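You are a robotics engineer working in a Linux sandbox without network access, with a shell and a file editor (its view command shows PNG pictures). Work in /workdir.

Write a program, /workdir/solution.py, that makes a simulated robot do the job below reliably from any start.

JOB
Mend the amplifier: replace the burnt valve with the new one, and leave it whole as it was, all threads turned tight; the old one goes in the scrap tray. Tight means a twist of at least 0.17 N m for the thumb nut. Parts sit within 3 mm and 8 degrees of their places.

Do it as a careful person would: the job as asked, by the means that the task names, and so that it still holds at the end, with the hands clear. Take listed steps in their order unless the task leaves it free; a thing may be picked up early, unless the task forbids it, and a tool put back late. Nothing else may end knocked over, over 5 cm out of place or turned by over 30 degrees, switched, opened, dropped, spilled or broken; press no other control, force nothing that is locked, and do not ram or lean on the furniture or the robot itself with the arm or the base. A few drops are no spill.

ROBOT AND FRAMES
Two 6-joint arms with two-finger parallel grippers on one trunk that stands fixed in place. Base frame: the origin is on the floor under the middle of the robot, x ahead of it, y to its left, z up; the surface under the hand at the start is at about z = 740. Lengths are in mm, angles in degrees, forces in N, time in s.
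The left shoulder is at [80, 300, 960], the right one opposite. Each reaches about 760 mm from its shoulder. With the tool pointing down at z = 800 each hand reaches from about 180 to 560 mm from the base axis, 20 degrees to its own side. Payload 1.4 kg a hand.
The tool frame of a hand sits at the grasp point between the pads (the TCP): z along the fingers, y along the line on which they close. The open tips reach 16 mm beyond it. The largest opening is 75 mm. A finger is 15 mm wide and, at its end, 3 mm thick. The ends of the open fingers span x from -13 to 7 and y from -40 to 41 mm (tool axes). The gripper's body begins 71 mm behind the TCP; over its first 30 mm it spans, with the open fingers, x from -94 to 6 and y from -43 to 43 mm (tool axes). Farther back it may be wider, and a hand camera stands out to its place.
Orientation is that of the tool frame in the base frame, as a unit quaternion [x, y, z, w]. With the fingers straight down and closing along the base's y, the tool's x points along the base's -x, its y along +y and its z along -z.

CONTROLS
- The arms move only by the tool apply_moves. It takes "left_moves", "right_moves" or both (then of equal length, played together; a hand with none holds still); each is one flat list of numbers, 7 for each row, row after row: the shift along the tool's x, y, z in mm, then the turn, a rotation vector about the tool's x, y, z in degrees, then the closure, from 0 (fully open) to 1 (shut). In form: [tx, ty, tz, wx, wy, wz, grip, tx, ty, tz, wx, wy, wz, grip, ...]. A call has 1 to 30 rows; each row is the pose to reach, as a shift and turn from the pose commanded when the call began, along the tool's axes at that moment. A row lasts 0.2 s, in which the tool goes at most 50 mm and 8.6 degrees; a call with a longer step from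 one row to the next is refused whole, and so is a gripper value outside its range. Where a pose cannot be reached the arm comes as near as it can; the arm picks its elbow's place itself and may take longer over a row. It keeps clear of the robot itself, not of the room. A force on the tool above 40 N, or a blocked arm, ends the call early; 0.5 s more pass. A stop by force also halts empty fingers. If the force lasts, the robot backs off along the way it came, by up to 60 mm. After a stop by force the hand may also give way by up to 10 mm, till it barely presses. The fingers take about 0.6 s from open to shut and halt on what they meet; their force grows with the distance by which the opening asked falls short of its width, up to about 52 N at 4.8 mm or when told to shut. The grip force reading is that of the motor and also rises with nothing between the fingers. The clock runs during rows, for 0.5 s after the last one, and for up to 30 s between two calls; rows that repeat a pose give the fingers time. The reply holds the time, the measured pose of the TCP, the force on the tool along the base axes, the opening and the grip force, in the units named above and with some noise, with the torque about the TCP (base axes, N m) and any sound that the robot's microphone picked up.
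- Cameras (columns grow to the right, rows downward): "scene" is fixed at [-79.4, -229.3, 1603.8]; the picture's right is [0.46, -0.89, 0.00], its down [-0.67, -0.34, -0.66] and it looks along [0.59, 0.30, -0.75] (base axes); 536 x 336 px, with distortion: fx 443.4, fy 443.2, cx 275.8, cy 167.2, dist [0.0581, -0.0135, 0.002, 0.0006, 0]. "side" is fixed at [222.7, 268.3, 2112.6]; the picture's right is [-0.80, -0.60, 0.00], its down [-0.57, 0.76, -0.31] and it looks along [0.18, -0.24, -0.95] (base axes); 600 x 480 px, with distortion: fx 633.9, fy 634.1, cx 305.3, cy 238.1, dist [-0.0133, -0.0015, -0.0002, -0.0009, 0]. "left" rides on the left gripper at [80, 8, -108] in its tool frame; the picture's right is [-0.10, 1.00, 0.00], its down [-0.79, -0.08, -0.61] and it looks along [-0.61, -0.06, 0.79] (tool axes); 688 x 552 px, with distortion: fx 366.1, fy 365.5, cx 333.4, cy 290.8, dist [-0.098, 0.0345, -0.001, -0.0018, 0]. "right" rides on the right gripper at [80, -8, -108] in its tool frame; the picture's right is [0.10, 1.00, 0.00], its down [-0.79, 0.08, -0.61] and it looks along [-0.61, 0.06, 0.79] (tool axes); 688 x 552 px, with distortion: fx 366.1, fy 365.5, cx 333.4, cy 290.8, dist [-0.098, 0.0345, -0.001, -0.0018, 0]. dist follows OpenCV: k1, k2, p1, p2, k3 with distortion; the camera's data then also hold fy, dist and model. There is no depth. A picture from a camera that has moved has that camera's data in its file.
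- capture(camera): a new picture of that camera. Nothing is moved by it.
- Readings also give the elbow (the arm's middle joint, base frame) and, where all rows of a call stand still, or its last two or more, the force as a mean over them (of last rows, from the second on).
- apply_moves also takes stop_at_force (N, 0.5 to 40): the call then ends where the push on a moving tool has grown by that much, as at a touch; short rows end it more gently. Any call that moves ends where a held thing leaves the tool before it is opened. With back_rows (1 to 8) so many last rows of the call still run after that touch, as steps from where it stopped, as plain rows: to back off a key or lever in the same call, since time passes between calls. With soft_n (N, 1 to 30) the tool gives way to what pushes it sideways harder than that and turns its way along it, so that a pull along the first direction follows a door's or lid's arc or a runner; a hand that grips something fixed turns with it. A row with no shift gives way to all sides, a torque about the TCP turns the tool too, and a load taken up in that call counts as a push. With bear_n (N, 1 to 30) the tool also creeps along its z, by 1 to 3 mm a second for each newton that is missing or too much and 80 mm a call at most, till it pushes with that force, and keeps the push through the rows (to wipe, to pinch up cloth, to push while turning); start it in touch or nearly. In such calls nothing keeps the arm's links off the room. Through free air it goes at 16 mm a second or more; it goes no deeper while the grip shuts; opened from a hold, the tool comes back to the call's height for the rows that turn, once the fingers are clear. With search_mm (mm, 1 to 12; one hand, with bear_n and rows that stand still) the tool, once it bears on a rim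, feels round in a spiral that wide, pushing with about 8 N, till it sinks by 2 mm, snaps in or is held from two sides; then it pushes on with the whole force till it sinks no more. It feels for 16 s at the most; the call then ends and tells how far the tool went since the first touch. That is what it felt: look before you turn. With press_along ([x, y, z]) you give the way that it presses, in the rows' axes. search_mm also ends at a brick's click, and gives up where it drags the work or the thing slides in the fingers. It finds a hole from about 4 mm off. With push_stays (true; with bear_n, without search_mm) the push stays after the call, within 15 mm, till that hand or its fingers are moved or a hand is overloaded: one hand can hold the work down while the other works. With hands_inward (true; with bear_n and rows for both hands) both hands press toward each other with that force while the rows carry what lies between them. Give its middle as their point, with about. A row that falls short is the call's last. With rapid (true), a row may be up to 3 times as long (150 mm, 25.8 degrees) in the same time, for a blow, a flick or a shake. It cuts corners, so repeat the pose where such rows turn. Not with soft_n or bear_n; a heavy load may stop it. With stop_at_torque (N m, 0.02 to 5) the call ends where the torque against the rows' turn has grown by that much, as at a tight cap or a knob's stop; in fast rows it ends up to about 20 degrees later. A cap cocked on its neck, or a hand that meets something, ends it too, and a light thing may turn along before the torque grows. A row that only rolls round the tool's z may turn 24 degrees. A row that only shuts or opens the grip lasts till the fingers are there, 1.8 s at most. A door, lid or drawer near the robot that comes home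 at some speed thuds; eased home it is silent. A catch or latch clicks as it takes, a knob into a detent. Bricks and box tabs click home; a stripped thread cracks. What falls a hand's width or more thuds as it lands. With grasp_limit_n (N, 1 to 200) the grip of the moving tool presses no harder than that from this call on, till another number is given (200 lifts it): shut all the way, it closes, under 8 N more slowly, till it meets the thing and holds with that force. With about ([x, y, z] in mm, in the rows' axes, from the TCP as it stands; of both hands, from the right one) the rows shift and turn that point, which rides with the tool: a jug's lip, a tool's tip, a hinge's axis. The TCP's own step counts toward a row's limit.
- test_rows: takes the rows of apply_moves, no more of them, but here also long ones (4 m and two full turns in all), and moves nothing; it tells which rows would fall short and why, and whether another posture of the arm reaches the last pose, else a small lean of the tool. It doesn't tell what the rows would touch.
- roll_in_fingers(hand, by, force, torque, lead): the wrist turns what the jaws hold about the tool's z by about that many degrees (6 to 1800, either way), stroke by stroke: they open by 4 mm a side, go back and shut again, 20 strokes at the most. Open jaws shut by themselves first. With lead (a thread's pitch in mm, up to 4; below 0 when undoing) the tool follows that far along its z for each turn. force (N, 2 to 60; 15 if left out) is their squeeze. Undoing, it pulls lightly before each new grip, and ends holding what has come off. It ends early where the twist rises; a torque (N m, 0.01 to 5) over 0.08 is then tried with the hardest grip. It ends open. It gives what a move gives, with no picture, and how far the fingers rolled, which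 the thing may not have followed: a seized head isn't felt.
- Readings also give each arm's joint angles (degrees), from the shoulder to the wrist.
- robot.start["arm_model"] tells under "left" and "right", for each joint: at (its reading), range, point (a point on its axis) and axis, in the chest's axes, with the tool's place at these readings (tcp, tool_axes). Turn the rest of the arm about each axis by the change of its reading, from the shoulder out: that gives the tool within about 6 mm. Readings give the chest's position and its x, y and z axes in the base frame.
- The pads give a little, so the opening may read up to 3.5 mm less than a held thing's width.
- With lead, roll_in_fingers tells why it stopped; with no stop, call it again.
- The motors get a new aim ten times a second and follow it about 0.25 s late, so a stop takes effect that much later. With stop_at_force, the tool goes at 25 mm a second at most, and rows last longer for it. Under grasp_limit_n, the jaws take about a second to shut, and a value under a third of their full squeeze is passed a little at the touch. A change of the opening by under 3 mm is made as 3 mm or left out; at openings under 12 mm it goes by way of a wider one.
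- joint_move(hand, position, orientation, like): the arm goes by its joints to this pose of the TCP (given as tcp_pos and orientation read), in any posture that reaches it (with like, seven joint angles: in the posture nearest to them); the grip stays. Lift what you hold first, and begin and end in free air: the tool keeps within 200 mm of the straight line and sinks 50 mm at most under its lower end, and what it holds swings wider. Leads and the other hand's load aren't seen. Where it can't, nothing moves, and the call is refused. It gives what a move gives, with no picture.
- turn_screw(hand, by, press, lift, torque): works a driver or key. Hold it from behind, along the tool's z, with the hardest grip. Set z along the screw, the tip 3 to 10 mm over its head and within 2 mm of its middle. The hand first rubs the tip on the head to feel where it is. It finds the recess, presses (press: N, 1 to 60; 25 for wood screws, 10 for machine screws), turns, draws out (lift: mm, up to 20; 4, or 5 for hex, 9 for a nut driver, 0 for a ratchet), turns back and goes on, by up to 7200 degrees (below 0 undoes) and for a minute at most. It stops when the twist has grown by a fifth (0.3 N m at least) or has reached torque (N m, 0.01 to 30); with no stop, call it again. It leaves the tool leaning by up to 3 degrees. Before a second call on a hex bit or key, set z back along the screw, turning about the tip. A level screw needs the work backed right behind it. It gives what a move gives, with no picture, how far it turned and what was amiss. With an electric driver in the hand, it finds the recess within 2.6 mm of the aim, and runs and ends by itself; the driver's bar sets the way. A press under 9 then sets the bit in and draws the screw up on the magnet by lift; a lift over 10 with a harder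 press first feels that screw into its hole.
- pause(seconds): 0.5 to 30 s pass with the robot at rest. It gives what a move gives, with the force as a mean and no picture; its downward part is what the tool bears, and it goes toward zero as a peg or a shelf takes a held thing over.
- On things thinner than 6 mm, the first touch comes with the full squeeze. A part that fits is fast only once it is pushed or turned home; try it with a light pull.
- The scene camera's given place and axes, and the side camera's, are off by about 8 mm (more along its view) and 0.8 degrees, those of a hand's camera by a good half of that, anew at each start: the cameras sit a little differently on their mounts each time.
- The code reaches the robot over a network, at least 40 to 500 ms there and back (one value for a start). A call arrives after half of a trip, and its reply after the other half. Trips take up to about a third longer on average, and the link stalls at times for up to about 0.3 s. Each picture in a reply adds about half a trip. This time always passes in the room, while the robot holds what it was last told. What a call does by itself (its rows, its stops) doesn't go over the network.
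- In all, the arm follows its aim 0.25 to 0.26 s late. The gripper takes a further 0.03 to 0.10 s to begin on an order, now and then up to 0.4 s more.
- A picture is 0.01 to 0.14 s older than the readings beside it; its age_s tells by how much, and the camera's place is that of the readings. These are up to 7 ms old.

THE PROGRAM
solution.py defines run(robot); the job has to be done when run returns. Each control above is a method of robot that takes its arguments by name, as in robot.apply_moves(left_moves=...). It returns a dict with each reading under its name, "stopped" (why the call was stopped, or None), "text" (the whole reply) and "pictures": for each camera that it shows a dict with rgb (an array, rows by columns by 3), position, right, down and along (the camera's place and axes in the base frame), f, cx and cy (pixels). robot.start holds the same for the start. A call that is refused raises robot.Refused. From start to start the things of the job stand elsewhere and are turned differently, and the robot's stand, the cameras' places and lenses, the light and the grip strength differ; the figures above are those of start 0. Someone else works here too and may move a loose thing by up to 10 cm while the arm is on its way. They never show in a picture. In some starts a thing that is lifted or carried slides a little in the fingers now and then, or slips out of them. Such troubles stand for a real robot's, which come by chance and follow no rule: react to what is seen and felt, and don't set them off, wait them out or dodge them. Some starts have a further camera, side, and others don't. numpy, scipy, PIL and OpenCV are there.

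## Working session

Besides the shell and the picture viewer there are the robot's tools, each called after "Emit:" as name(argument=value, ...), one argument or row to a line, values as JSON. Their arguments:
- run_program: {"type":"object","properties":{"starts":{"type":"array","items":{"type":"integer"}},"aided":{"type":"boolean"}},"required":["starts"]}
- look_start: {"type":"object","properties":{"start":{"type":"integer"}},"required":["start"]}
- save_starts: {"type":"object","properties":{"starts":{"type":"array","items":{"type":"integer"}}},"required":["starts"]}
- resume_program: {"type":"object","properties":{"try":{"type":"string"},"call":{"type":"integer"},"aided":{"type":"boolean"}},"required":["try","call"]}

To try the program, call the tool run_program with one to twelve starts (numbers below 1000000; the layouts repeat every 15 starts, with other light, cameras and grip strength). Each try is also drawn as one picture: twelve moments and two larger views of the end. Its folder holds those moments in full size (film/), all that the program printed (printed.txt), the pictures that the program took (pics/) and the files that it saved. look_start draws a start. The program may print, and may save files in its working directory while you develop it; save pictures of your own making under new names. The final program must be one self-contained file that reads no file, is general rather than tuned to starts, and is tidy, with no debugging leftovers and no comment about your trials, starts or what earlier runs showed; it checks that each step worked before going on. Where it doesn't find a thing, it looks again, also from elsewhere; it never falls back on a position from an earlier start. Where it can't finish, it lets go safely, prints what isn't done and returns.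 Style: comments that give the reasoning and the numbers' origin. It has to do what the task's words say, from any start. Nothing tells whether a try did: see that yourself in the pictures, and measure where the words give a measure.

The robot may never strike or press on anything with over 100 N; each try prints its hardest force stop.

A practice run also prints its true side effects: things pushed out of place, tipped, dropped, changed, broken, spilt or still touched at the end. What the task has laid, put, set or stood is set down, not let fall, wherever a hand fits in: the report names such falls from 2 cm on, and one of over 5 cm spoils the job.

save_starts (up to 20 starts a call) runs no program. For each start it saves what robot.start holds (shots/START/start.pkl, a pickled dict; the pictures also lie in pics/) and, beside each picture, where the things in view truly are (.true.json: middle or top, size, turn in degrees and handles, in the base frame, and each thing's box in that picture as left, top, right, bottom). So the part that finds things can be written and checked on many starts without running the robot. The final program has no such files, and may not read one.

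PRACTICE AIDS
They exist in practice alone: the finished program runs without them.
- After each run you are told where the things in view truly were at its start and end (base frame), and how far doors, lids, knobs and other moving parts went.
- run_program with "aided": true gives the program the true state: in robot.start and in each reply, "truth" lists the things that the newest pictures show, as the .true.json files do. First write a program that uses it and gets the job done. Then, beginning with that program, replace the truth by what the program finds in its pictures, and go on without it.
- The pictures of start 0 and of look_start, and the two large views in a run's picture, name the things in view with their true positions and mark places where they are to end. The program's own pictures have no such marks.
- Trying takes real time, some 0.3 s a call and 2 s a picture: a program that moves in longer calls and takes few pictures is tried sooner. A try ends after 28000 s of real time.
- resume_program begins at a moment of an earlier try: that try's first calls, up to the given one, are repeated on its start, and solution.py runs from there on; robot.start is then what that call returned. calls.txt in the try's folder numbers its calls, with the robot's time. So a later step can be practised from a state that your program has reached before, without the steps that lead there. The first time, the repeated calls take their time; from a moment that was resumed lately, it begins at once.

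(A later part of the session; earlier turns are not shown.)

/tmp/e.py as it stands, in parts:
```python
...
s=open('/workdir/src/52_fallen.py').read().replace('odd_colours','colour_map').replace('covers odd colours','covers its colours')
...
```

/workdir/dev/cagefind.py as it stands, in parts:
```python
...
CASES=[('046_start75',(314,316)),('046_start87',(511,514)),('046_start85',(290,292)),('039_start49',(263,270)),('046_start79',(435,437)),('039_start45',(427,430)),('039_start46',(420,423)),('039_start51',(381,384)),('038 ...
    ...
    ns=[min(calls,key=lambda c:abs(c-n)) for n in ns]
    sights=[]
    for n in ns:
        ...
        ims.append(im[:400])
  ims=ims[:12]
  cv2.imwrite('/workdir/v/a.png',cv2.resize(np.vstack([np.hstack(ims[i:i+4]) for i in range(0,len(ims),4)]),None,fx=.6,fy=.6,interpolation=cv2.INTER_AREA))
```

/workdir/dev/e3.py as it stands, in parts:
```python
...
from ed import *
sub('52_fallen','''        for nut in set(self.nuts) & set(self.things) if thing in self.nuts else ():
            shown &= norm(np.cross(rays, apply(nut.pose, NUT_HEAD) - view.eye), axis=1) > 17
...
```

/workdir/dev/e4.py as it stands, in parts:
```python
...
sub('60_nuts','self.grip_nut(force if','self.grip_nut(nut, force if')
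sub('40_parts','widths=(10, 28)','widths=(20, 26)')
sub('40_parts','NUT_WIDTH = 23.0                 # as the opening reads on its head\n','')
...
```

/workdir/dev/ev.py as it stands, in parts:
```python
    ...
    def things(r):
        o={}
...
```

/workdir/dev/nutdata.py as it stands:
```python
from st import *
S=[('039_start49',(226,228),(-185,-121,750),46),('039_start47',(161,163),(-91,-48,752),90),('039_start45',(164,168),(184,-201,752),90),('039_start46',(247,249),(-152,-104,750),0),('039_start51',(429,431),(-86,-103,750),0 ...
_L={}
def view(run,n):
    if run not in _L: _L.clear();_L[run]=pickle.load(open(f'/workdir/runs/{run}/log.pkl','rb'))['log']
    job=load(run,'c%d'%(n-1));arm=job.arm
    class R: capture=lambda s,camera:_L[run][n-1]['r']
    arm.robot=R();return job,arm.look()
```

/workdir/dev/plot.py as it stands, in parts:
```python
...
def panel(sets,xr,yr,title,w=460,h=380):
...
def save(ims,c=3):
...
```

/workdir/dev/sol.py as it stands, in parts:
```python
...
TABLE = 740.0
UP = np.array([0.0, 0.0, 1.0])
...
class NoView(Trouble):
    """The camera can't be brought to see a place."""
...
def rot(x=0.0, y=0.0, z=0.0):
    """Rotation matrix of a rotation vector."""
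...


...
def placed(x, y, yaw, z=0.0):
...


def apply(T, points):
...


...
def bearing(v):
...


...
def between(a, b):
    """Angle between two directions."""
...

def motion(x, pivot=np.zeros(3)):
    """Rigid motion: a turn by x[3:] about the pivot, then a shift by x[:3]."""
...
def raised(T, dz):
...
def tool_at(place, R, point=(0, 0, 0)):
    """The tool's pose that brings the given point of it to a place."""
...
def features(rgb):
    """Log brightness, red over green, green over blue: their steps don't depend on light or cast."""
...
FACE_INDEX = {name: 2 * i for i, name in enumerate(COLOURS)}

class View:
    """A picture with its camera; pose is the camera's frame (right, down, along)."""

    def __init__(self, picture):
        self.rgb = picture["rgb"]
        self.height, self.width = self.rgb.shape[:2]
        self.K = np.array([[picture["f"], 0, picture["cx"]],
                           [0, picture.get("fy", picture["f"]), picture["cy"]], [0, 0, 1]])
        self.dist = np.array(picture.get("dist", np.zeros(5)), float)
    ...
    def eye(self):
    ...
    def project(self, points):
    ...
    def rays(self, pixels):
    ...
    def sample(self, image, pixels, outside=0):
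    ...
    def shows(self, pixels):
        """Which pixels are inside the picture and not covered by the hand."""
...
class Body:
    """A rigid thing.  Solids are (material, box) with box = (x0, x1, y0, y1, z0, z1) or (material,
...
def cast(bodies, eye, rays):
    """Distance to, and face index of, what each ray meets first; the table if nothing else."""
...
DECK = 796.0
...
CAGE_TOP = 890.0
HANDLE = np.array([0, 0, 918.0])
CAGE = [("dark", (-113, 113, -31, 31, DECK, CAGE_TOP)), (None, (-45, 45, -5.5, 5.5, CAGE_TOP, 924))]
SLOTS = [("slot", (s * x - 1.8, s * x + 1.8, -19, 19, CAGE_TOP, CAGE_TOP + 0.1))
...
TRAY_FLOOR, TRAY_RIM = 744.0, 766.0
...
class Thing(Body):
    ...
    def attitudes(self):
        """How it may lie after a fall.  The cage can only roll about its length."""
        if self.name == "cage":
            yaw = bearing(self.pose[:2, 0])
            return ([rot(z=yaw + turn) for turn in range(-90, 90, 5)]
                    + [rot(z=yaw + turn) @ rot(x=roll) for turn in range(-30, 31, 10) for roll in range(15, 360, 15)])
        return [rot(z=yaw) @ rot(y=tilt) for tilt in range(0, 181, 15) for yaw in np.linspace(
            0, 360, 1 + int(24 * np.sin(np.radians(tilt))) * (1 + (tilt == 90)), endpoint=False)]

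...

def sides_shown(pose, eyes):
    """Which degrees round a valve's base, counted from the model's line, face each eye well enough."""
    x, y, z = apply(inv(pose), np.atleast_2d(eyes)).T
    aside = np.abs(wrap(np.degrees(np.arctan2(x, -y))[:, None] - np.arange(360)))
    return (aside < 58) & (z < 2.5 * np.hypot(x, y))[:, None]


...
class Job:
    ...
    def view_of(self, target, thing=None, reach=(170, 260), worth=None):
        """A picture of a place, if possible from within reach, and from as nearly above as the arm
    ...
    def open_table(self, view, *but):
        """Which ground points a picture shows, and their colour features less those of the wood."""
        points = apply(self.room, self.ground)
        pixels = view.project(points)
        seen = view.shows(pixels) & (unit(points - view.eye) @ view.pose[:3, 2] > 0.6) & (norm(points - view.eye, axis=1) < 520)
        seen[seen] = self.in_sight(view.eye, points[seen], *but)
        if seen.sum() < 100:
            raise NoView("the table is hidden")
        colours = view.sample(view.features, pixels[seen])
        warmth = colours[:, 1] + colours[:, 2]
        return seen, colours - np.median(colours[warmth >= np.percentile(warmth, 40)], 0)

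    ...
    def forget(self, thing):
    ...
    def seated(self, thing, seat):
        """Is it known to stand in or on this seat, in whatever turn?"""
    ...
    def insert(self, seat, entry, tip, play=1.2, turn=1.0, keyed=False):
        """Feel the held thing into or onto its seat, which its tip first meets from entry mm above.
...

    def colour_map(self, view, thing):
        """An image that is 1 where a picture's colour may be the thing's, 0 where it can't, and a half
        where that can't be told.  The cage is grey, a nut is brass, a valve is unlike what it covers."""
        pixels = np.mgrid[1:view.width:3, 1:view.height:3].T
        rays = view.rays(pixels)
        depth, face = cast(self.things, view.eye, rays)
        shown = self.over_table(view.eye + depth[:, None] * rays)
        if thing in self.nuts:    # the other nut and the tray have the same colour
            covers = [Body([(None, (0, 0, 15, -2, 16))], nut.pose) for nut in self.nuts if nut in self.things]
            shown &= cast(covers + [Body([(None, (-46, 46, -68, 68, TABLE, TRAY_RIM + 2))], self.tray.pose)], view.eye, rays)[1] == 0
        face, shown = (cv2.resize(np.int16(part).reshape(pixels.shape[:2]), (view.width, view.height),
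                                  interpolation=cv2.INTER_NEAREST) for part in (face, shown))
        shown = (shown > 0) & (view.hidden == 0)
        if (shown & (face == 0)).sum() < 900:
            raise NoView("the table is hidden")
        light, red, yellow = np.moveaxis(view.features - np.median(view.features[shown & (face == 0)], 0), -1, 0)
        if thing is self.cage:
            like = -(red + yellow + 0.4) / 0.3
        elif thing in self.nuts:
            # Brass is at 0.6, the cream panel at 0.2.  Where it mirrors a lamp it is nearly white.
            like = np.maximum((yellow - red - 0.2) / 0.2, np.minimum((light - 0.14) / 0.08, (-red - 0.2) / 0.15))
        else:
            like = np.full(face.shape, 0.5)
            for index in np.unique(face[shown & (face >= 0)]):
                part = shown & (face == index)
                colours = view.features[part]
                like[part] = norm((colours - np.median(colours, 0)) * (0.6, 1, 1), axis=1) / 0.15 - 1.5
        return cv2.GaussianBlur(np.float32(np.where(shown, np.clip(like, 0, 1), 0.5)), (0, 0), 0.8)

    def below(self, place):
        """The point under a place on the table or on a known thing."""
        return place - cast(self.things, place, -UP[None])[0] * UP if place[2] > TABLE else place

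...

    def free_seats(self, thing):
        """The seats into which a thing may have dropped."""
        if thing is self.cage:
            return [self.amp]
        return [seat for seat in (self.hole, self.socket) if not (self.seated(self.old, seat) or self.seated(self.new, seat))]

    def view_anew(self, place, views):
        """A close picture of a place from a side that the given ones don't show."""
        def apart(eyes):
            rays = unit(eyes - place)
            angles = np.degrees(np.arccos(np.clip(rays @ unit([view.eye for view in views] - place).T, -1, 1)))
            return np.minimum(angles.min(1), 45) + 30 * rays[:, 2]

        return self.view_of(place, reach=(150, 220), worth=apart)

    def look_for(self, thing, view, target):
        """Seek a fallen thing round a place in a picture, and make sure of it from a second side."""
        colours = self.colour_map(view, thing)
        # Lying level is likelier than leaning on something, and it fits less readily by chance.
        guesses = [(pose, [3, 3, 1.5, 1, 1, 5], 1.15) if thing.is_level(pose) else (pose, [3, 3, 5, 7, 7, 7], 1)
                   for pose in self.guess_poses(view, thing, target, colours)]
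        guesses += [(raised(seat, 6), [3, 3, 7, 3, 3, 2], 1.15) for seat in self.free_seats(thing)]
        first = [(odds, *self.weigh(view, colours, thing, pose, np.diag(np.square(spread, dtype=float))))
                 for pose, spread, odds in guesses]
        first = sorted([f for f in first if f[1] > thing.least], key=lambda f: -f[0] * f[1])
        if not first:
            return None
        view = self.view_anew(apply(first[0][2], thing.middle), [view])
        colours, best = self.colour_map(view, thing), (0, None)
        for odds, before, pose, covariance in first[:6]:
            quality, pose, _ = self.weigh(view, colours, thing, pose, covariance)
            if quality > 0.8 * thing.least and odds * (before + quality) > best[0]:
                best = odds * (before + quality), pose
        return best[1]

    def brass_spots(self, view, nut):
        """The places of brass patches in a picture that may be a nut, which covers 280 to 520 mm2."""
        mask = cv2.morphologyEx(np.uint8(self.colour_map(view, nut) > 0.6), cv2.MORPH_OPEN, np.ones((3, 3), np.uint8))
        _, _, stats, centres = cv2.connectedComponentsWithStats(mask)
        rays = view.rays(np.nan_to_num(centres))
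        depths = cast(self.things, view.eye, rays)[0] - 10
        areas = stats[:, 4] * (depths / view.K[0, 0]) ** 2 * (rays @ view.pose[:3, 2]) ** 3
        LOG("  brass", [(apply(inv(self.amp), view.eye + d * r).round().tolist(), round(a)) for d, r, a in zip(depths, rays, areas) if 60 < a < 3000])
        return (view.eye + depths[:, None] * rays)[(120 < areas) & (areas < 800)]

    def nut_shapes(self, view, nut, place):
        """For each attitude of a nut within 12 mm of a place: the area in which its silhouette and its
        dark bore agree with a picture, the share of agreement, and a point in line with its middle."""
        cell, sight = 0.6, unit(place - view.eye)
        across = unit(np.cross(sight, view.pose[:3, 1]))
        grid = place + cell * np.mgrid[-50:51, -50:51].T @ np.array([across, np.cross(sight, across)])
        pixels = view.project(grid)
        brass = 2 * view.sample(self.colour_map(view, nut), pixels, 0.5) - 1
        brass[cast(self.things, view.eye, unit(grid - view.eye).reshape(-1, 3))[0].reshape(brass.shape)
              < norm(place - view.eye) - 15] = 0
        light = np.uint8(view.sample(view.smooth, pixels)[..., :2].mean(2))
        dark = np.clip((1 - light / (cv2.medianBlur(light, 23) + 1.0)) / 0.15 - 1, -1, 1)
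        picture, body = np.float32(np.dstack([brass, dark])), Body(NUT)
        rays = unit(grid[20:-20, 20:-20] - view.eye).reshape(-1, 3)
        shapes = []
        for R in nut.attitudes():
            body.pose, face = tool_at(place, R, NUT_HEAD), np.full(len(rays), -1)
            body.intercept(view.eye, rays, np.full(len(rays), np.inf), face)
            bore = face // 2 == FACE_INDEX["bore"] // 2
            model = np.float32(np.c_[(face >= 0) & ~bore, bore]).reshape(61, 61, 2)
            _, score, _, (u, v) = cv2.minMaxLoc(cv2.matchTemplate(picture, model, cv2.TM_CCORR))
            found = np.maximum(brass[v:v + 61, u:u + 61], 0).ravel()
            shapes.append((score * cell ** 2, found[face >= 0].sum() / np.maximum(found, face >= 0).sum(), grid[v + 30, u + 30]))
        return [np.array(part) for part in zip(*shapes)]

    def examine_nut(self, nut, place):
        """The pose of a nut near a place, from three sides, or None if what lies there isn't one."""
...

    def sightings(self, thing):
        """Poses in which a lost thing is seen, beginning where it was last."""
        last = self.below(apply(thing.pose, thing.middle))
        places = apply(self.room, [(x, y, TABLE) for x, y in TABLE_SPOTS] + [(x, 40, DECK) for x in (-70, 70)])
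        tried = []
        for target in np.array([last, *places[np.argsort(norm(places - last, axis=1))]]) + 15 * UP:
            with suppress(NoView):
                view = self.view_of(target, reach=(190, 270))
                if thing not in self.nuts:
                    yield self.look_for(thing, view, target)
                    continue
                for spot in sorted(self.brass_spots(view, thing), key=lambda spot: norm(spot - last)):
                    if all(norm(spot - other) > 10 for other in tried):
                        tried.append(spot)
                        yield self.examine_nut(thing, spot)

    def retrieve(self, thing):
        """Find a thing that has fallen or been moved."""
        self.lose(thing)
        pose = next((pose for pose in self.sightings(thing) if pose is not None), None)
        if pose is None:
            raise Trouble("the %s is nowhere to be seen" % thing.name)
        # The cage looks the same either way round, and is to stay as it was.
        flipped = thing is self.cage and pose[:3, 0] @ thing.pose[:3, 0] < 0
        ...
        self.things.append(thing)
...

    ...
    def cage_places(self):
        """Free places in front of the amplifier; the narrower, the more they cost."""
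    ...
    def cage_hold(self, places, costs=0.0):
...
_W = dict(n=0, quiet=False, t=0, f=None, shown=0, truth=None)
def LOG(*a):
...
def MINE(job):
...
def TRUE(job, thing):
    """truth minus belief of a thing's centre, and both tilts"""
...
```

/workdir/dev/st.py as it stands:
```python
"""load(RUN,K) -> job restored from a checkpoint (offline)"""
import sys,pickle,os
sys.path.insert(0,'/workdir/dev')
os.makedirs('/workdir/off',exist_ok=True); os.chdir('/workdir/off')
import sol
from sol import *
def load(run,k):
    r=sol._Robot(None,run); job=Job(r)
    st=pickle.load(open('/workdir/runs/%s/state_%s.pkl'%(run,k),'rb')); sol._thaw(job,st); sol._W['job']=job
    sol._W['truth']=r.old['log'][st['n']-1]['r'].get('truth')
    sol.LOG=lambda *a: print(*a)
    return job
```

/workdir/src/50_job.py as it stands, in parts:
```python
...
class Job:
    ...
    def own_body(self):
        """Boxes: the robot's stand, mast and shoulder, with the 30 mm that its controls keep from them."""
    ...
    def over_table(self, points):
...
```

View /workdir/v/a.png

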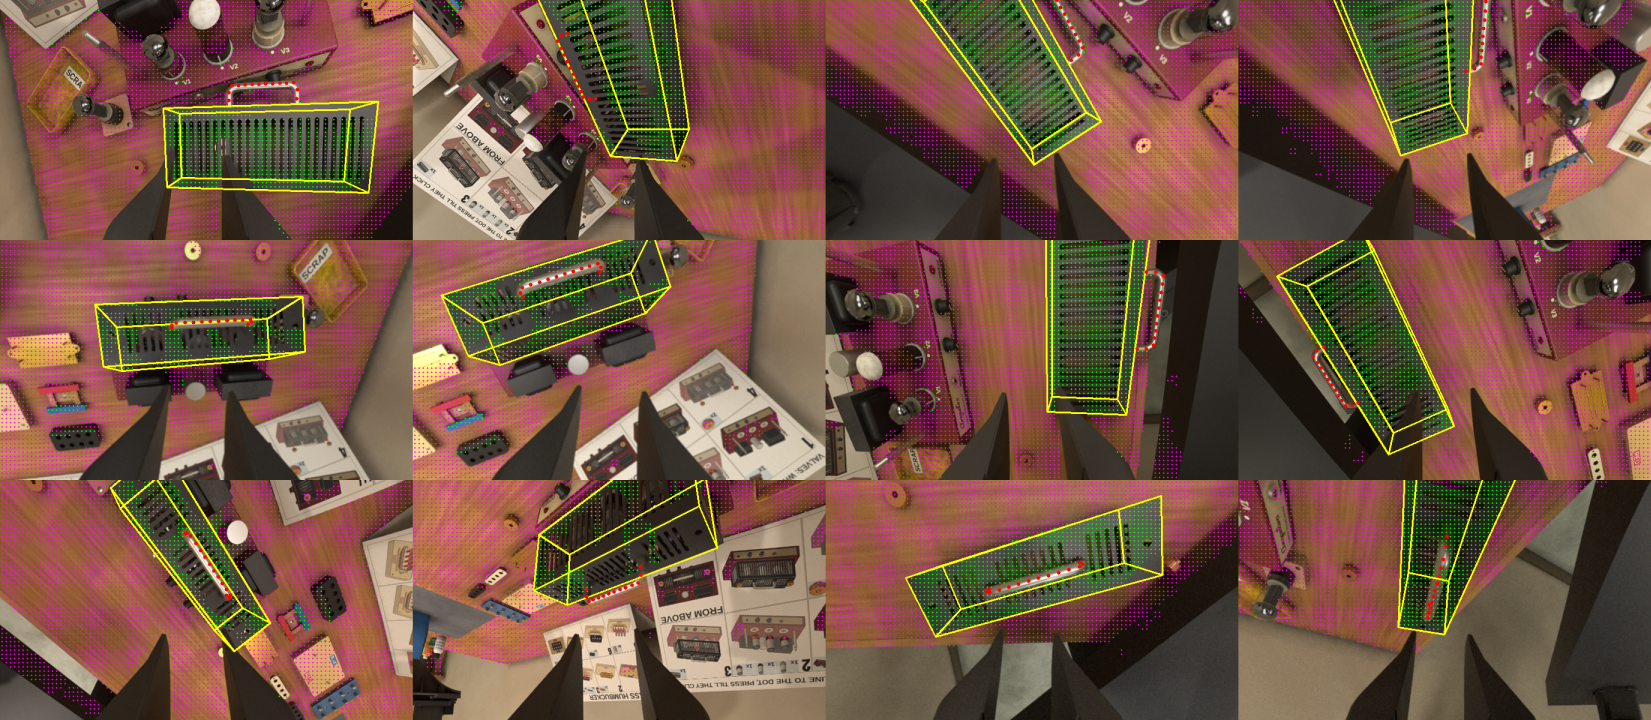

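```bash
cd /workdir/dev; sed -i 's/^    sights=\[\]$/    sights=[]; sol._W.pop("M",0)/; s/ims=ims\[:12\]/ims=ims[-10:][:8] if 0 else ims[12:14]+ims[16:22]/' cagefind.py; python3 cagefind.py | grep -A1 . | cut -c1-170
```

```text
046_start75 [314, 316] [(1636, 84), (1632, 83), (1629, 85), (1545, 96), (1545, 96), (1543, 95), (1541, 95), (1423, 153)] 1.7
     off [-0.6 -0.5  0. ] z 783 tilt 87/83.9 yaw -147/-148 [(782, 3, 803), (768, 2, 794)]
046_start87 [511, 514] [(1811, 90), (1786, 92), (1720, 90), (1711, 90), (1692, 87), (1595, 145), (1585, 25), (1308, 6)] 1.8
     off [-0.1 -0.3 -1.5] z 771 tilt 90/89.8 yaw -106/-105 [(882, 6, 898), (850, 7, 863)]
046_start85 [290, 292] [(1221, 24), (1220, 23), (1218, 24), (1084, 157), (1082, 156), (974, 161), (942, 78), (937, 77)] 1.5
     off [-0.2 -0.   1.2] z 869 tilt 24/23.7 yaw -135/-134 [(439, 4, 474), (655, 8, 715)]
039_start49 [263, 270] [(1855, 89), (1785, 83), (1762, 91), (1741, 92), (1675, 17), (1675, 163), (1673, 17), (1673, 163)] 1.6
     off [-0.1  0.8 -1.2] z 771 tilt 90/89.0 yaw -93/-93 [(849, 7, 868), (932, 12, 948)]
046_start79 [434, 437] [(782, 6), (781, 5), (779, 5), (670, 171), (669, 173), (669, 171), (624, 91), (619, 79)] 1.4
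     off [-1.8  2.3  1.4] z 877 tilt 6/5.8 yaw -90/-89 [(413, 10, 470), (290, 28, 292)]
039_start45 [428, 430] [(1623, 0), (1622, 0), (1621, 0), (1555, 168), (1554, 168), (1536, 180), (1084, 89), (1048, 89)] 1.3
     off [ 0.5 -0.2 -0.4] z 804 tilt 0/0.4 yaw -121/-120 [(931, 3, 934), (631, 21, 632)]
039_start46 [421, 423] [(1345, 1), (1344, 0), (1290, 180), (1288, 180), (1287, 180), (1242, 3), (892, 90), (892, 90)] 1.6
     off [ 1.3 -0.2 -0.2] z 804 tilt 0/1.0 yaw -104/-104 [(726, 43, 732), (643, 45, 650)]
039_start51 [381, 384] [(1645, 1), (1644, 1), (1643, 1), (1519, 180), (1514, 173), (1502, 177), (961, 94), (961, 86)] 1.6
     off [ 0.4 -1.1 -0.4] z 804 tilt 0/0.8 yaw -119/-119 [(946, 6, 951), (604, 25, 613)]
038_start14 [383, 387] [(1102, 143), (1082, 15), (1056, 34), (1048, 161), (842, 71), (839, 109), (837, 109), (824, 70)] 1.5
     off [ 36.5 -14.2  19. ] z 804 tilt 0/142.9 yaw -121/-121 [(447, 81, 456), (743, 81, 771)]
038_start22 [364, 366] [(1892, 0), (1891, 0), (1891, 0), (1762, 167), (1761, 167), (1287, 89), (1233, 90), (1221, 90)] 1.5
     off [ 1.3 -0.4 -0.4] z 804 tilt 0/0.3 yaw -135/-135 [(971, 7, 972), (798, 8, 799)]
038_start27 [679, 681] [(1650, 1), (1649, 0), (1648, 0), (1601, 180), (1600, 180), (1599, 180), (1028, 82), (1026, 99)] 1.7
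     off [ 0.   1.4 -0.3] z 804 tilt 0/0.6 yaw -89/-87 [(1133, 7, 1135), (556, 153, 564)]
```

View /workdir/v/a.png

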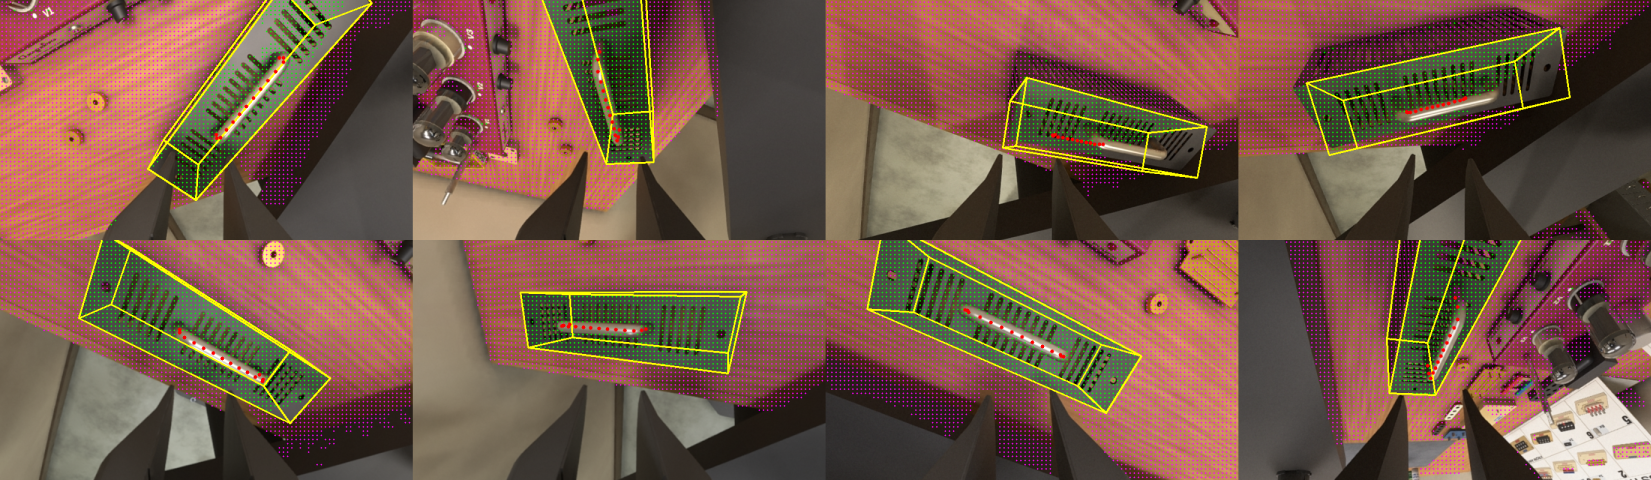

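```bash
cd /workdir/dev; cat > t.py <<'E'
from cagefind import *
import plot
ims=[]
for run,ns in CASES:
    calls=[int(l.split()[0]) for l in open('/workdir/runs/%s/calls.txt'%run) if 'capture' in l]
    ns=[min(calls,key=lambda c:abs(c-n)) for n in ns]; sol._W.pop("M",0)
    A=[];B=[];C=[]
    for n in ns:
        job,v=view(run,n); sol.LOG=lambda *a:None
        t=[t for t in sol._W['truth'] if t['name']=='valve cage'][0]
        if t['tilt']>1: break
        pose=sol.MINE(job)@placed(*t['centre'][:2],t['yaw'],t['centre'][2]-860)
        known=[t for t in job.things if t is not job.cage]+[Body([(None,b)],p) for p,b in job.own_body()]
        px=np.mgrid[3:v.width:7, 3:v.height:7].T.reshape(-1, 2); px=px[v.shows(px)]; rays=v.rays(px)
        d,f=cast(known,v.eye,rays); d2,f2=cast(known+[Body(CAGE,pose)],v.eye,rays)
        wood=(f==0)&job.over_table(v.eye+d[:,None]*rays)
        c=v.sample(v.features,px); w=c[:,1]+c[:,2]
        c=c-np.median(c[wood&(w>=np.percentile(w[wood],60))],0)
        A.append(c[(d2<d)&(f2>=0)]);B.append(c[wood&(d2==d)]);C.append(c[(f//2==1)&(d2==d)])
    else:
        ims.append(plot.panel([((x:=np.vstack(X))[::k,1]+x[::k,2],x[::k,0]) for X,k in((B,4),(A,2),(C,2))],(-1.4,.5),(-1.1,.4),run))
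plot.save(ims)
E
python3 t.py
```

```text
(no output)
```

View /workdir/v/a.png

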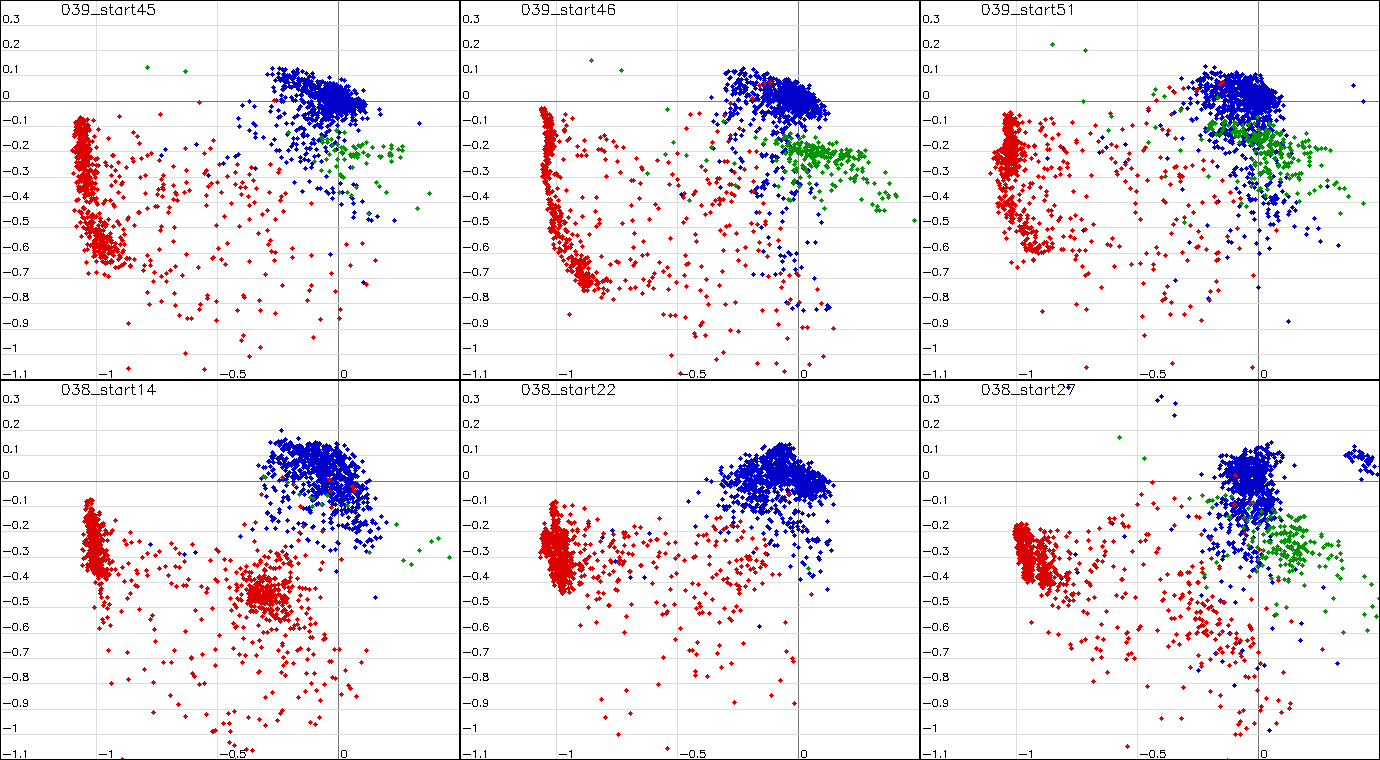

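```bash
cd /workdir; python3 - <<'E'
import sys
sys.path.insert(0,'/workdir/dev');from ed import *
sub('40_parts','''CAGE = [("dark",''','''CAGE_BOX = np.array([[-113, -31, DECK], [113, 31, CAGE_TOP]])
CAGE = [("dark",''')
sub('40_parts','("dark", (-113, 113, -31, 31, DECK, CAGE_TOP))','("dark", CAGE_BOX.T.ravel())')
cut('40_parts','''        """How it may lie after a fall.  The cage''','''        return [rot(z=yaw) @ rot(y=tilt)''','''        """How a round thing may lie after a fall."""
''')
sub('50_job','''def sides_shown(''','''def wood_colour(colours):
    """That of the table, which is warmer than most of what lies on it."""
    warmth = colours[:, 1] + colours[:, 2]
    return np.median(colours[warmth >= np.percentile(warmth, 40)], 0)


class CageSight:
    """What a picture tells of a fallen cage: rays that vote for or against its being there, and
    where there is bright steel like that of its handle."""

    CORNERS = np.array(list(itertools.product(*CAGE_BOX.T)))
    HANDLE_POINTS = np.array([(x, 0, HANDLE[2]) for x in range(-36, 37, 8)] + [(x, 0, z) for x in (-40, 40) for z in (900, 910)])

    def __init__(self, view, things, grey, steel):
        pixels = np.mgrid[3:view.width:7, 3:view.height:7].T.reshape(-1, 2)
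        votes = 2 * view.sample(grey, pixels) - 1
        rays = view.rays(pixels[np.abs(votes) > 0.1])
        self.view, self.steel, self.votes = view, cv2.GaussianBlur(np.float32(steel), (0, 0), 3), votes[np.abs(votes) > 0.1]
        self.rays, self.depths = np.float32(rays), np.float32(cast(things, view.eye, rays)[0])

    def covered(self, poses):
        """Which rays meet the cage, in each of some poses."""
        back = inv(poses)
        eyes, enter, leave = back[:, :3, :3] @ self.view.eye + back[:, :3, 3], 0, self.depths
        for k in range(3):
            slopes = np.float32(back[:, k, :3]) @ self.rays.T + 1e-9
            a, b = (np.float32(side - eyes[:, k, None]) / slopes for side in CAGE_BOX[:, k])
            enter, leave = np.maximum(enter, np.minimum(a, b)), np.minimum(leave, np.maximum(a, b))
        return enter < leave

    def score(self, poses):
        """The box gets some 800 votes; the handle, which tells its top from its bottom, a tenth of that.
        No corner can be below the table."""
        handle, corners = (points @ poses[:, :3, :3].swapaxes(1, 2) + poses[:, None, :3, 3] for points in (self.HANDLE_POINTS, self.CORNERS))
        return (self.covered(poses) @ self.votes + 80 * self.view.sample(self.steel, self.view.project(handle)).mean(1)
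                - 5 * np.maximum(TABLE - corners[..., 2].min(1), 0))

    def bears_out(self, pose):
        votes = self.votes[self.covered(pose[None])[0]]
        LOG("   cage votes", len(votes), round(votes.sum()), round(self.votes[self.votes > 0].sum()))
        return votes.sum() > max(150, 0.6 * len(votes))


def climb(score, pose, spread, pivot):
    """The pose of the highest score near a pose, and that score: random steps, each time spread
    as the best of the last ones were."""
    rng, root = np.random.default_rng(0), np.diag(spread)
    for _ in range(20):
        steps = rng.normal(size=(150, 6)) @ root.T
        best = steps[np.argsort(-score(pose @ np.array([motion(step, pivot) for step in steps])))[:20]]
        pose = pose @ motion(best.mean(0), pivot)
        root = np.linalg.cholesky(best.T @ best / len(best) + 0.02 * np.eye(6))
    return pose, score(pose[None])[0]


def sides_shown(''')
sub('50_job','''        warmth = colours[:, 1] + colours[:, 2]
        return seen, colours - np.median(colours[warmth >= np.percentile(warmth, 40)], 0)''','''        return seen, colours - wood_colour(colours)''')
cut('52_fallen','    def colour_map(','    def below(','''    def tints(self, view, covers=()):
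        """For each pixel: the known face behind it, whether that is over the table and not hidden by
        one of the covers, and its colour features less those of the wood."""
        pixels = np.mgrid[1:view.width:3, 1:view.height:3].T
        rays = view.rays(pixels)
        depth, face = cast(self.things, view.eye, rays)
        shown = self.over_table(view.eye + depth[:, None] * rays) & (cast(covers, view.eye, rays)[1] == 0)
        face, shown = (cv2.resize(np.int16(part).reshape(pixels.shape[:2]), (view.width, view.height),
                                  interpolation=cv2.INTER_NEAREST) for part in (face, shown))
        shown = (shown > 0) & (view.hidden == 0)
        if (shown & (face == 0)).sum() < 900:
            raise NoView("the table is hidden")
        return face, shown, np.moveaxis(view.features - wood_colour(view.features[shown & (face == 0)]), -1, 0)

    # Colour maps are 1 where a picture's colour may be that of a thing, 0 where it can't, and a half
    # where that can't be told.

    @staticmethod
    def colour_map(like, shown):
        return cv2.GaussianBlur(np.float32(np.where(shown, np.clip(like, 0, 1), 0.5)), (0, 0), 0.8)

    def valve_map(self, view):
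        """A valve is unlike whatever it covers."""
        face, shown, _ = self.tints(view)
        like = np.full(face.shape, 0.5)
        for index in np.unique(face[shown & (face >= 0)]):
            part = shown & (face == index)
            colours = view.features[part]
            like[part] = norm((colours - np.median(colours, 0)) * (0.6, 1, 1), axis=1) / 0.15 - 1.5
        return self.colour_map(like, shown)

    def brass_map(self, view):
        """Brass is at 0.6, the cream panel at 0.2; the other nut and the tray have the same colour.
        Where it mirrors a lamp it is nearly white, as some of the amplifier's parts are anyway."""
        covers = [Body([(None, (0, 0, 15, -2, 16))], nut.pose) for nut in self.nuts if nut in self.things]
        covers.append(Body([(None, (-46, 46, -68, 68, TABLE, TRAY_RIM + 2))], self.tray.pose))
        face, shown, (light, red, yellow) = self.tints(view, covers)
        glare = np.minimum((light - 0.14) / 0.08, (-red - 0.2) / 0.15) * made_of(face, "table", "red", "dark", "cream")
        return self.colour_map(np.maximum((yellow - red - 0.2) / 0.2, glare), shown)

    def cage_sight(self, view):
        """It is grey, or dark brown where it mirrors the table; so are the robot and most of the amplifier's parts."""
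        face, shown, (light, red, yellow) = self.tints(view, [Body([(None, box)], pose) for pose, box in self.own_body()])
        like = cv2.morphologyEx(-(light + red + yellow + 0.3) / 0.4, cv2.MORPH_CLOSE, np.ones((9, 9)))    # without its slots
        grey = self.colour_map(np.where(made_of(face, "table", "red"), like, np.minimum(like, 0.5)), shown)
        return CageSight(view, self.things, grey, (red + yellow < -0.55) & (light > 0) & (view.hidden == 0))

''')
sub('20_vision','''class View:''','''def made_of(faces, *materials):
    return np.isin(faces - faces % 2, [FACE_INDEX[material] for material in materials])


class View:''')
sub('52_fallen','bore = face // 2 == FACE_INDEX["bore"] // 2','bore = made_of(face, "bore")')
sub('52_fallen','self.colour_map(view, thing)','self.valve_map(view)',2)
sub('52_fallen','self.colour_map(view, nut)','self.brass_map(view)',2)
sub('52_fallen','def brass_spots(self, view, nut)','def brass_spots(self, view)')
sub('52_fallen','self.brass_spots(view, thing)','self.brass_spots(view)')
cut('52_fallen','    def free_seats(','    def view_anew(','')
sub('52_fallen','''        guesses += [(raised(seat, 6), [3, 3, 7, 3, 3, 2], 1.15) for seat in self.free_seats(thing)]
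''','''        guesses += [(raised(seat, 6), [3, 3, 7, 3, 3, 2], 1.15) for seat in (self.hole, self.socket)
                    if not (self.seated(self.old, seat) or self.seated(self.new, seat))]
''')
sub('52_fallen','def view_anew(self, place, views):','def view_anew(self, place, views, reach=(150, 220)):')
sub('52_fallen','"""A close picture of a place from a side','"""A picture of a place from a side')
sub('52_fallen','return self.view_of(place, reach=(150, 220), worth=apart)','return self.view_of(place, reach=reach, worth=apart)')
sub('52_fallen','''    def sightings(self, thing):''','''    def examine_cage(self, view, place):
        """The pose of the cage near a place in a picture, from two more sides, or None if it isn't there."""
        sights, middle = [self.cage_sight(view)], CAGE_BOX.mean(0)
        pose = tool_at(place + 30 * UP, rot(z=bearing(self.cage.pose[:2, 0])), middle)
        while True:
            rolled = [pose @ motion(np.array([0, 0, 0, roll, 0, 0]), middle) for roll in range(0, 360, 45)]
            spread = np.array([35, 35, 35, 20, 8, 20]) / len(sights)
            pose = max((climb(lambda poses: sum(sight.score(poses) for sight in sights), start, spread, middle)
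                        for start in rolled), key=lambda found: found[1])[0]
            LOG("  cage", apply(inv(self.amp), apply(pose, middle)), between(pose[:3, 2], UP))
            if sum(sight.bears_out(pose) for sight in sights) < min(len(sights) // 2 + 1, len(sights) - 1) + (len(sights) == 1):
                return None
            if len(sights) == 3:
                return pose
            sights.append(self.cage_sight(self.view_anew(apply(pose, middle), [sight.view for sight in sights], (240, 300))))

    def sightings(self, thing):''')
sub('52_fallen','''            if sum(sight.bears_out(pose) for sight in sights) < min(len(sights) // 2 + 1, len(sights) - 1) + (len(sights) == 1):''','''            if np.mean([sight.bears_out(pose) for sight in sights]) < 0.5:''')
cut('52_fallen','''                view = self.view_of(target, reach=(190, 270))''','''    def retrieve(''','''                view = self.view_of(target, reach=(240, 300) if thing is self.cage else (190, 270))
                if thing is self.cage:
                    yield self.examine_cage(view, target)
                elif thing not in self.nuts:
                    yield self.look_for(thing, view, target)
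                else:
                    for spot in sorted(self.brass_spots(view), key=lambda spot: norm(spot - last)):
                        if all(norm(spot - other) > 10 for other in tried):
                            tried.append(spot)
                            yield self.examine_nut(thing, spot)

''')
E
python3 build.py; python3 dev/lint.py | tail -5; cat > dev/cagefind.py <<'E'
from st import *
import sol,time
from nutdata import view
CASES=[('046_start75',(314,316)),('046_start87',(511,514)),('046_start85',(290,292)),('039_start49',(263,270)),('046_start79',(435,437)),('039_start45',(427,430)),('039_start46',(420,423)),('039_start51',(381,384)),('038_start14',(384,387)),('038_start22',(363,366)),('038_start27',(678,681))]
def case(run,ns):
    calls=[int(l.split()[0]) for l in open('/workdir/runs/%s/calls.txt'%run) if 'capture' in l]
    ns=[min(calls,key=lambda c:abs(c-n)) for n in ns]; sol._W.pop("M",0)
    vs=[view(run,n) for n in ns]; job=vs[0][0]
    job.view_anew=lambda *a:vs[1][1]
    job.forget(job.cage)
    pose=job.examine_cage(vs[0][1],job.below(apply(job.cage.pose,job.cage.middle))+15*UP)
    if pose is not None:
        job.cage.pose=pose@placed(0,0,180*(pose[:3,0]@job.cage.pose[:3,0]<0)); job.things.append(job.cage); job.lost=None
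        print('  =>',sol.TRUE(job,job.cage))
    return job
if __name__=='__main__':
  for run,ns in CASES:
    print(run); job=case(run,ns)
    pickle.dump(job.cage.pose,open('/workdir/dev/cp_%s.pkl'%run,'wb'))
    try: job.cage_hold(*job.cage_places())
    except Trouble as e: print('  ',e)
E
cd dev; python3 cagefind.py | grep -v "cage places" | cut -c1-130
```

```text
attr? __dict__ 940
attr? append 1659
unused attrs {'residuals'}
unused local not_wood {'light'}
long lines [917, 919, 923, 1003, 1005, 1147, 1269, 1916, 2336, 2362, 2470, 2640]
046_start75
  cage [  25.88 -128.83  793.3 ] 92.48430346845144
   cage votes 996 946 1082
  cage [  22.94 -127.3   785.64] 86.9720342118007
   cage votes 966 931 1082
   cage votes 797 772 826
  cage [  23.24 -127.41  785.48] 86.41824266069767
   cage votes 961 928 1082
   cage votes 795 771 826
   cage votes 795 771 826
  => off [-0.3 -2.2 -3.5] z 783 tilt 87/86.4 yaw -147/-148
  hold cage -9.0 False
   no grip on the cage
046_start87
  cage [ -53.69 -132.7   773.72] 90.67406855782006
   cage votes 890 883 961
  cage [ -53.33 -132.56  773.41] 90.14438956916028
   cage votes 891 883 961
   cage votes 860 847 886
  cage [ -53.4  -132.55  773.52] 90.0831418657972
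   cage votes 893 883 961
   cage votes 861 847 886
   cage votes 861 847 886
  => off [ 0.2  0.2 -2.5] z 771 tilt 90/90.1 yaw -106/-105
  hold cage -9.0 False
   no grip on the cage
046_start85
  cage [ -3.48  -5.35 851.93] 25.536636141809236
   cage votes 524 480 569
  cage [ -5.69  -6.41 853.77] 24.90647908138734
   cage votes 526 485 569
   cage votes 742 707 815
  cage [ -5.85  -6.34 853.7 ] 25.02982025218247
   cage votes 527 485 569
   cage votes 741 708 815
   cage votes 741 708 815
  => off [-0.7  0.1 -0.1] z 869 tilt 24/25.0 yaw -135/-134
  hold cage 0.6526628975558452 (array([  4.73,  -0.  , 922.2 ]), array([-0.5 ,  0.  , -0.87]))
039_start49
  cage [  28.41 -226.39  773.5 ] 90.31564196832045
   cage votes 871 860 912
  cage [  28.43 -226.63  772.64] 90.1105586086702
   cage votes 870 860 912
   cage votes 957 937 976
  cage [  28.51 -226.71  772.72] 90.26346159367071
   cage votes 870 859 912
   cage votes 958 939 976
   cage votes 958 939 976
  => off [-0.3  0.6 -1.6] z 771 tilt 90/90.3 yaw -93/-92
  hold cage -9.0 False
   no grip on the cage
046_start79
  cage [-30.01   7.87 918.85] 12.322913505987763
   cage votes 526 467 570
  cage [  0.84  -0.38 859.82] 6.599201352172052
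   cage votes 489 452 570
   cage votes 349 319 341
  cage [  0.3   -0.5  860.06] 6.5030034979554765
   cage votes 491 452 570
   cage votes 349 320 341
   cage votes 349 320 341
  => off [-0.2  0.3 -0.4] z 877 tilt 6/6.5 yaw -90/-89
  hold cage 0.7619949476674688 (array([ -0.93,  -3.13, 923.42]), array([-0.17,  0.49, -0.85]))
039_start45
  cage [   4.21 -201.51  793.02] 166.5173967393117
   cage votes 1030 976 997
  cage [   1.23 -192.07  788.56] 0.8121142225389729
   cage votes 1006 990 997
   cage votes 681 666 674
  cage [   1.11 -192.01  788.63] 0.7868941187500917
   cage votes 1005 987 997
   cage votes 681 668 674
   cage votes 681 668 674
  => off [-0.4 -0.2 -1.6] z 804 tilt 0/0.8 yaw -121/-120
  hold cage 0.6470304450586382 (array([  3.93,  -0.  , 922.95]), array([-0.34,  0.  , -0.94]))
039_start46
  cage [ 104.72 -163.69  806.35] 159.4604650967499
   cage votes 916 887 902
  cage [  91.25 -162.73  786.66] 0.08643693748614222
   cage votes 899 883 902
   cage votes 691 685 780
  cage [  91.97 -163.32  787.15] 0.8617355278069342
   cage votes 890 871 902
   cage votes 699 693 780
   cage votes 699 693 780
  => off [ 1.3 -1.7 -0.9] z 804 tilt 0/0.9 yaw -104/-104
  hold cage 0.49415505595787346 (array([  3.93,  -0.86, 922.88]), array([-0.34,  0.16, -0.93]))
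039_start51
  cage [  20.19 -155.05  791.35] 170.50062737193605
   cage votes 1038 996 1028
  cage [  18.21 -149.89  787.76] 0.9628200203946272
   cage votes 1011 1002 1028
   cage votes 670 659 687
  cage [  18.71 -151.08  788.27] 2.5346129800399733
   cage votes 1015 1000 1028
   cage votes 675 665 687
   cage votes 675 665 687
  => off [ 1.4 -1.6 -1.4] z 804 tilt 0/2.5 yaw -119/-119
  hold cage 0.657529552241013 (array([  4.73,  -0.  , 922.2 ]), array([-0.5 ,  0.  , -0.87]))
038_start14
  cage [  59.92 -169.35  788.43] 0.6649533813046105
   cage votes 732 710 711
  cage [  61.87 -169.96  786.97] 0.19880158466841305
   cage votes 724 708 711
   cage votes 1225 1119 1125
  cage [  62.02 -170.02  786.93] 0.26718582866275653
   cage votes 725 708 711
   cage votes 1225 1119 1125
   cage votes 1225 1119 1125
  => off [ 2.6  0.6 -0.3] z 804 tilt 0/0.3 yaw -121/-121
  hold cage 0.637522376446742 (array([  4.73,   0.73, 922.13]), array([-0.5 , -0.15, -0.85]))
038_start22
  cage [ -72.8  -210.85  786.59] 0.36792516034646716
   cage votes 1053 1022 1025
  cage [ -72.38 -211.08  786.66] 0.11406755626008329
   cage votes 1046 1022 1025
   cage votes 844 821 825
  cage [ -71.75 -211.    787.94] 0.7602194184923087
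   cage votes 1049 1019 1025
   cage votes 850 823 825
   cage votes 850 823 825
  => off [ 1.1  0.1 -1.8] z 804 tilt 0/0.8 yaw -135/-135
  hold cage 0.645798670501442 (array([  4.73,  -0.  , 922.2 ]), array([-0.5 ,  0.  , -0.87]))
038_start27
  cage [  47.93 -158.07  786.94] 178.74100832090627
   cage votes 1206 1188 1204
  cage [  47.57 -157.63  786.58] 0.6967495138618556
   cage votes 1206 1188 1204
   cage votes 760 689 720
  cage [  47.51 -157.2   786.38] 0.19138235951549243
   cage votes 1203 1187 1204
   cage votes 755 693 720
   cage votes 755 693 720
  => off [ 0.4  0.9 -0.5] z 804 tilt 0/0.2 yaw -89/-87
  hold cage 0.7741509056098028 (array([ -3.93,  -0.86, 922.88]), array([ 0.34,  0.16, -0.93]))
```

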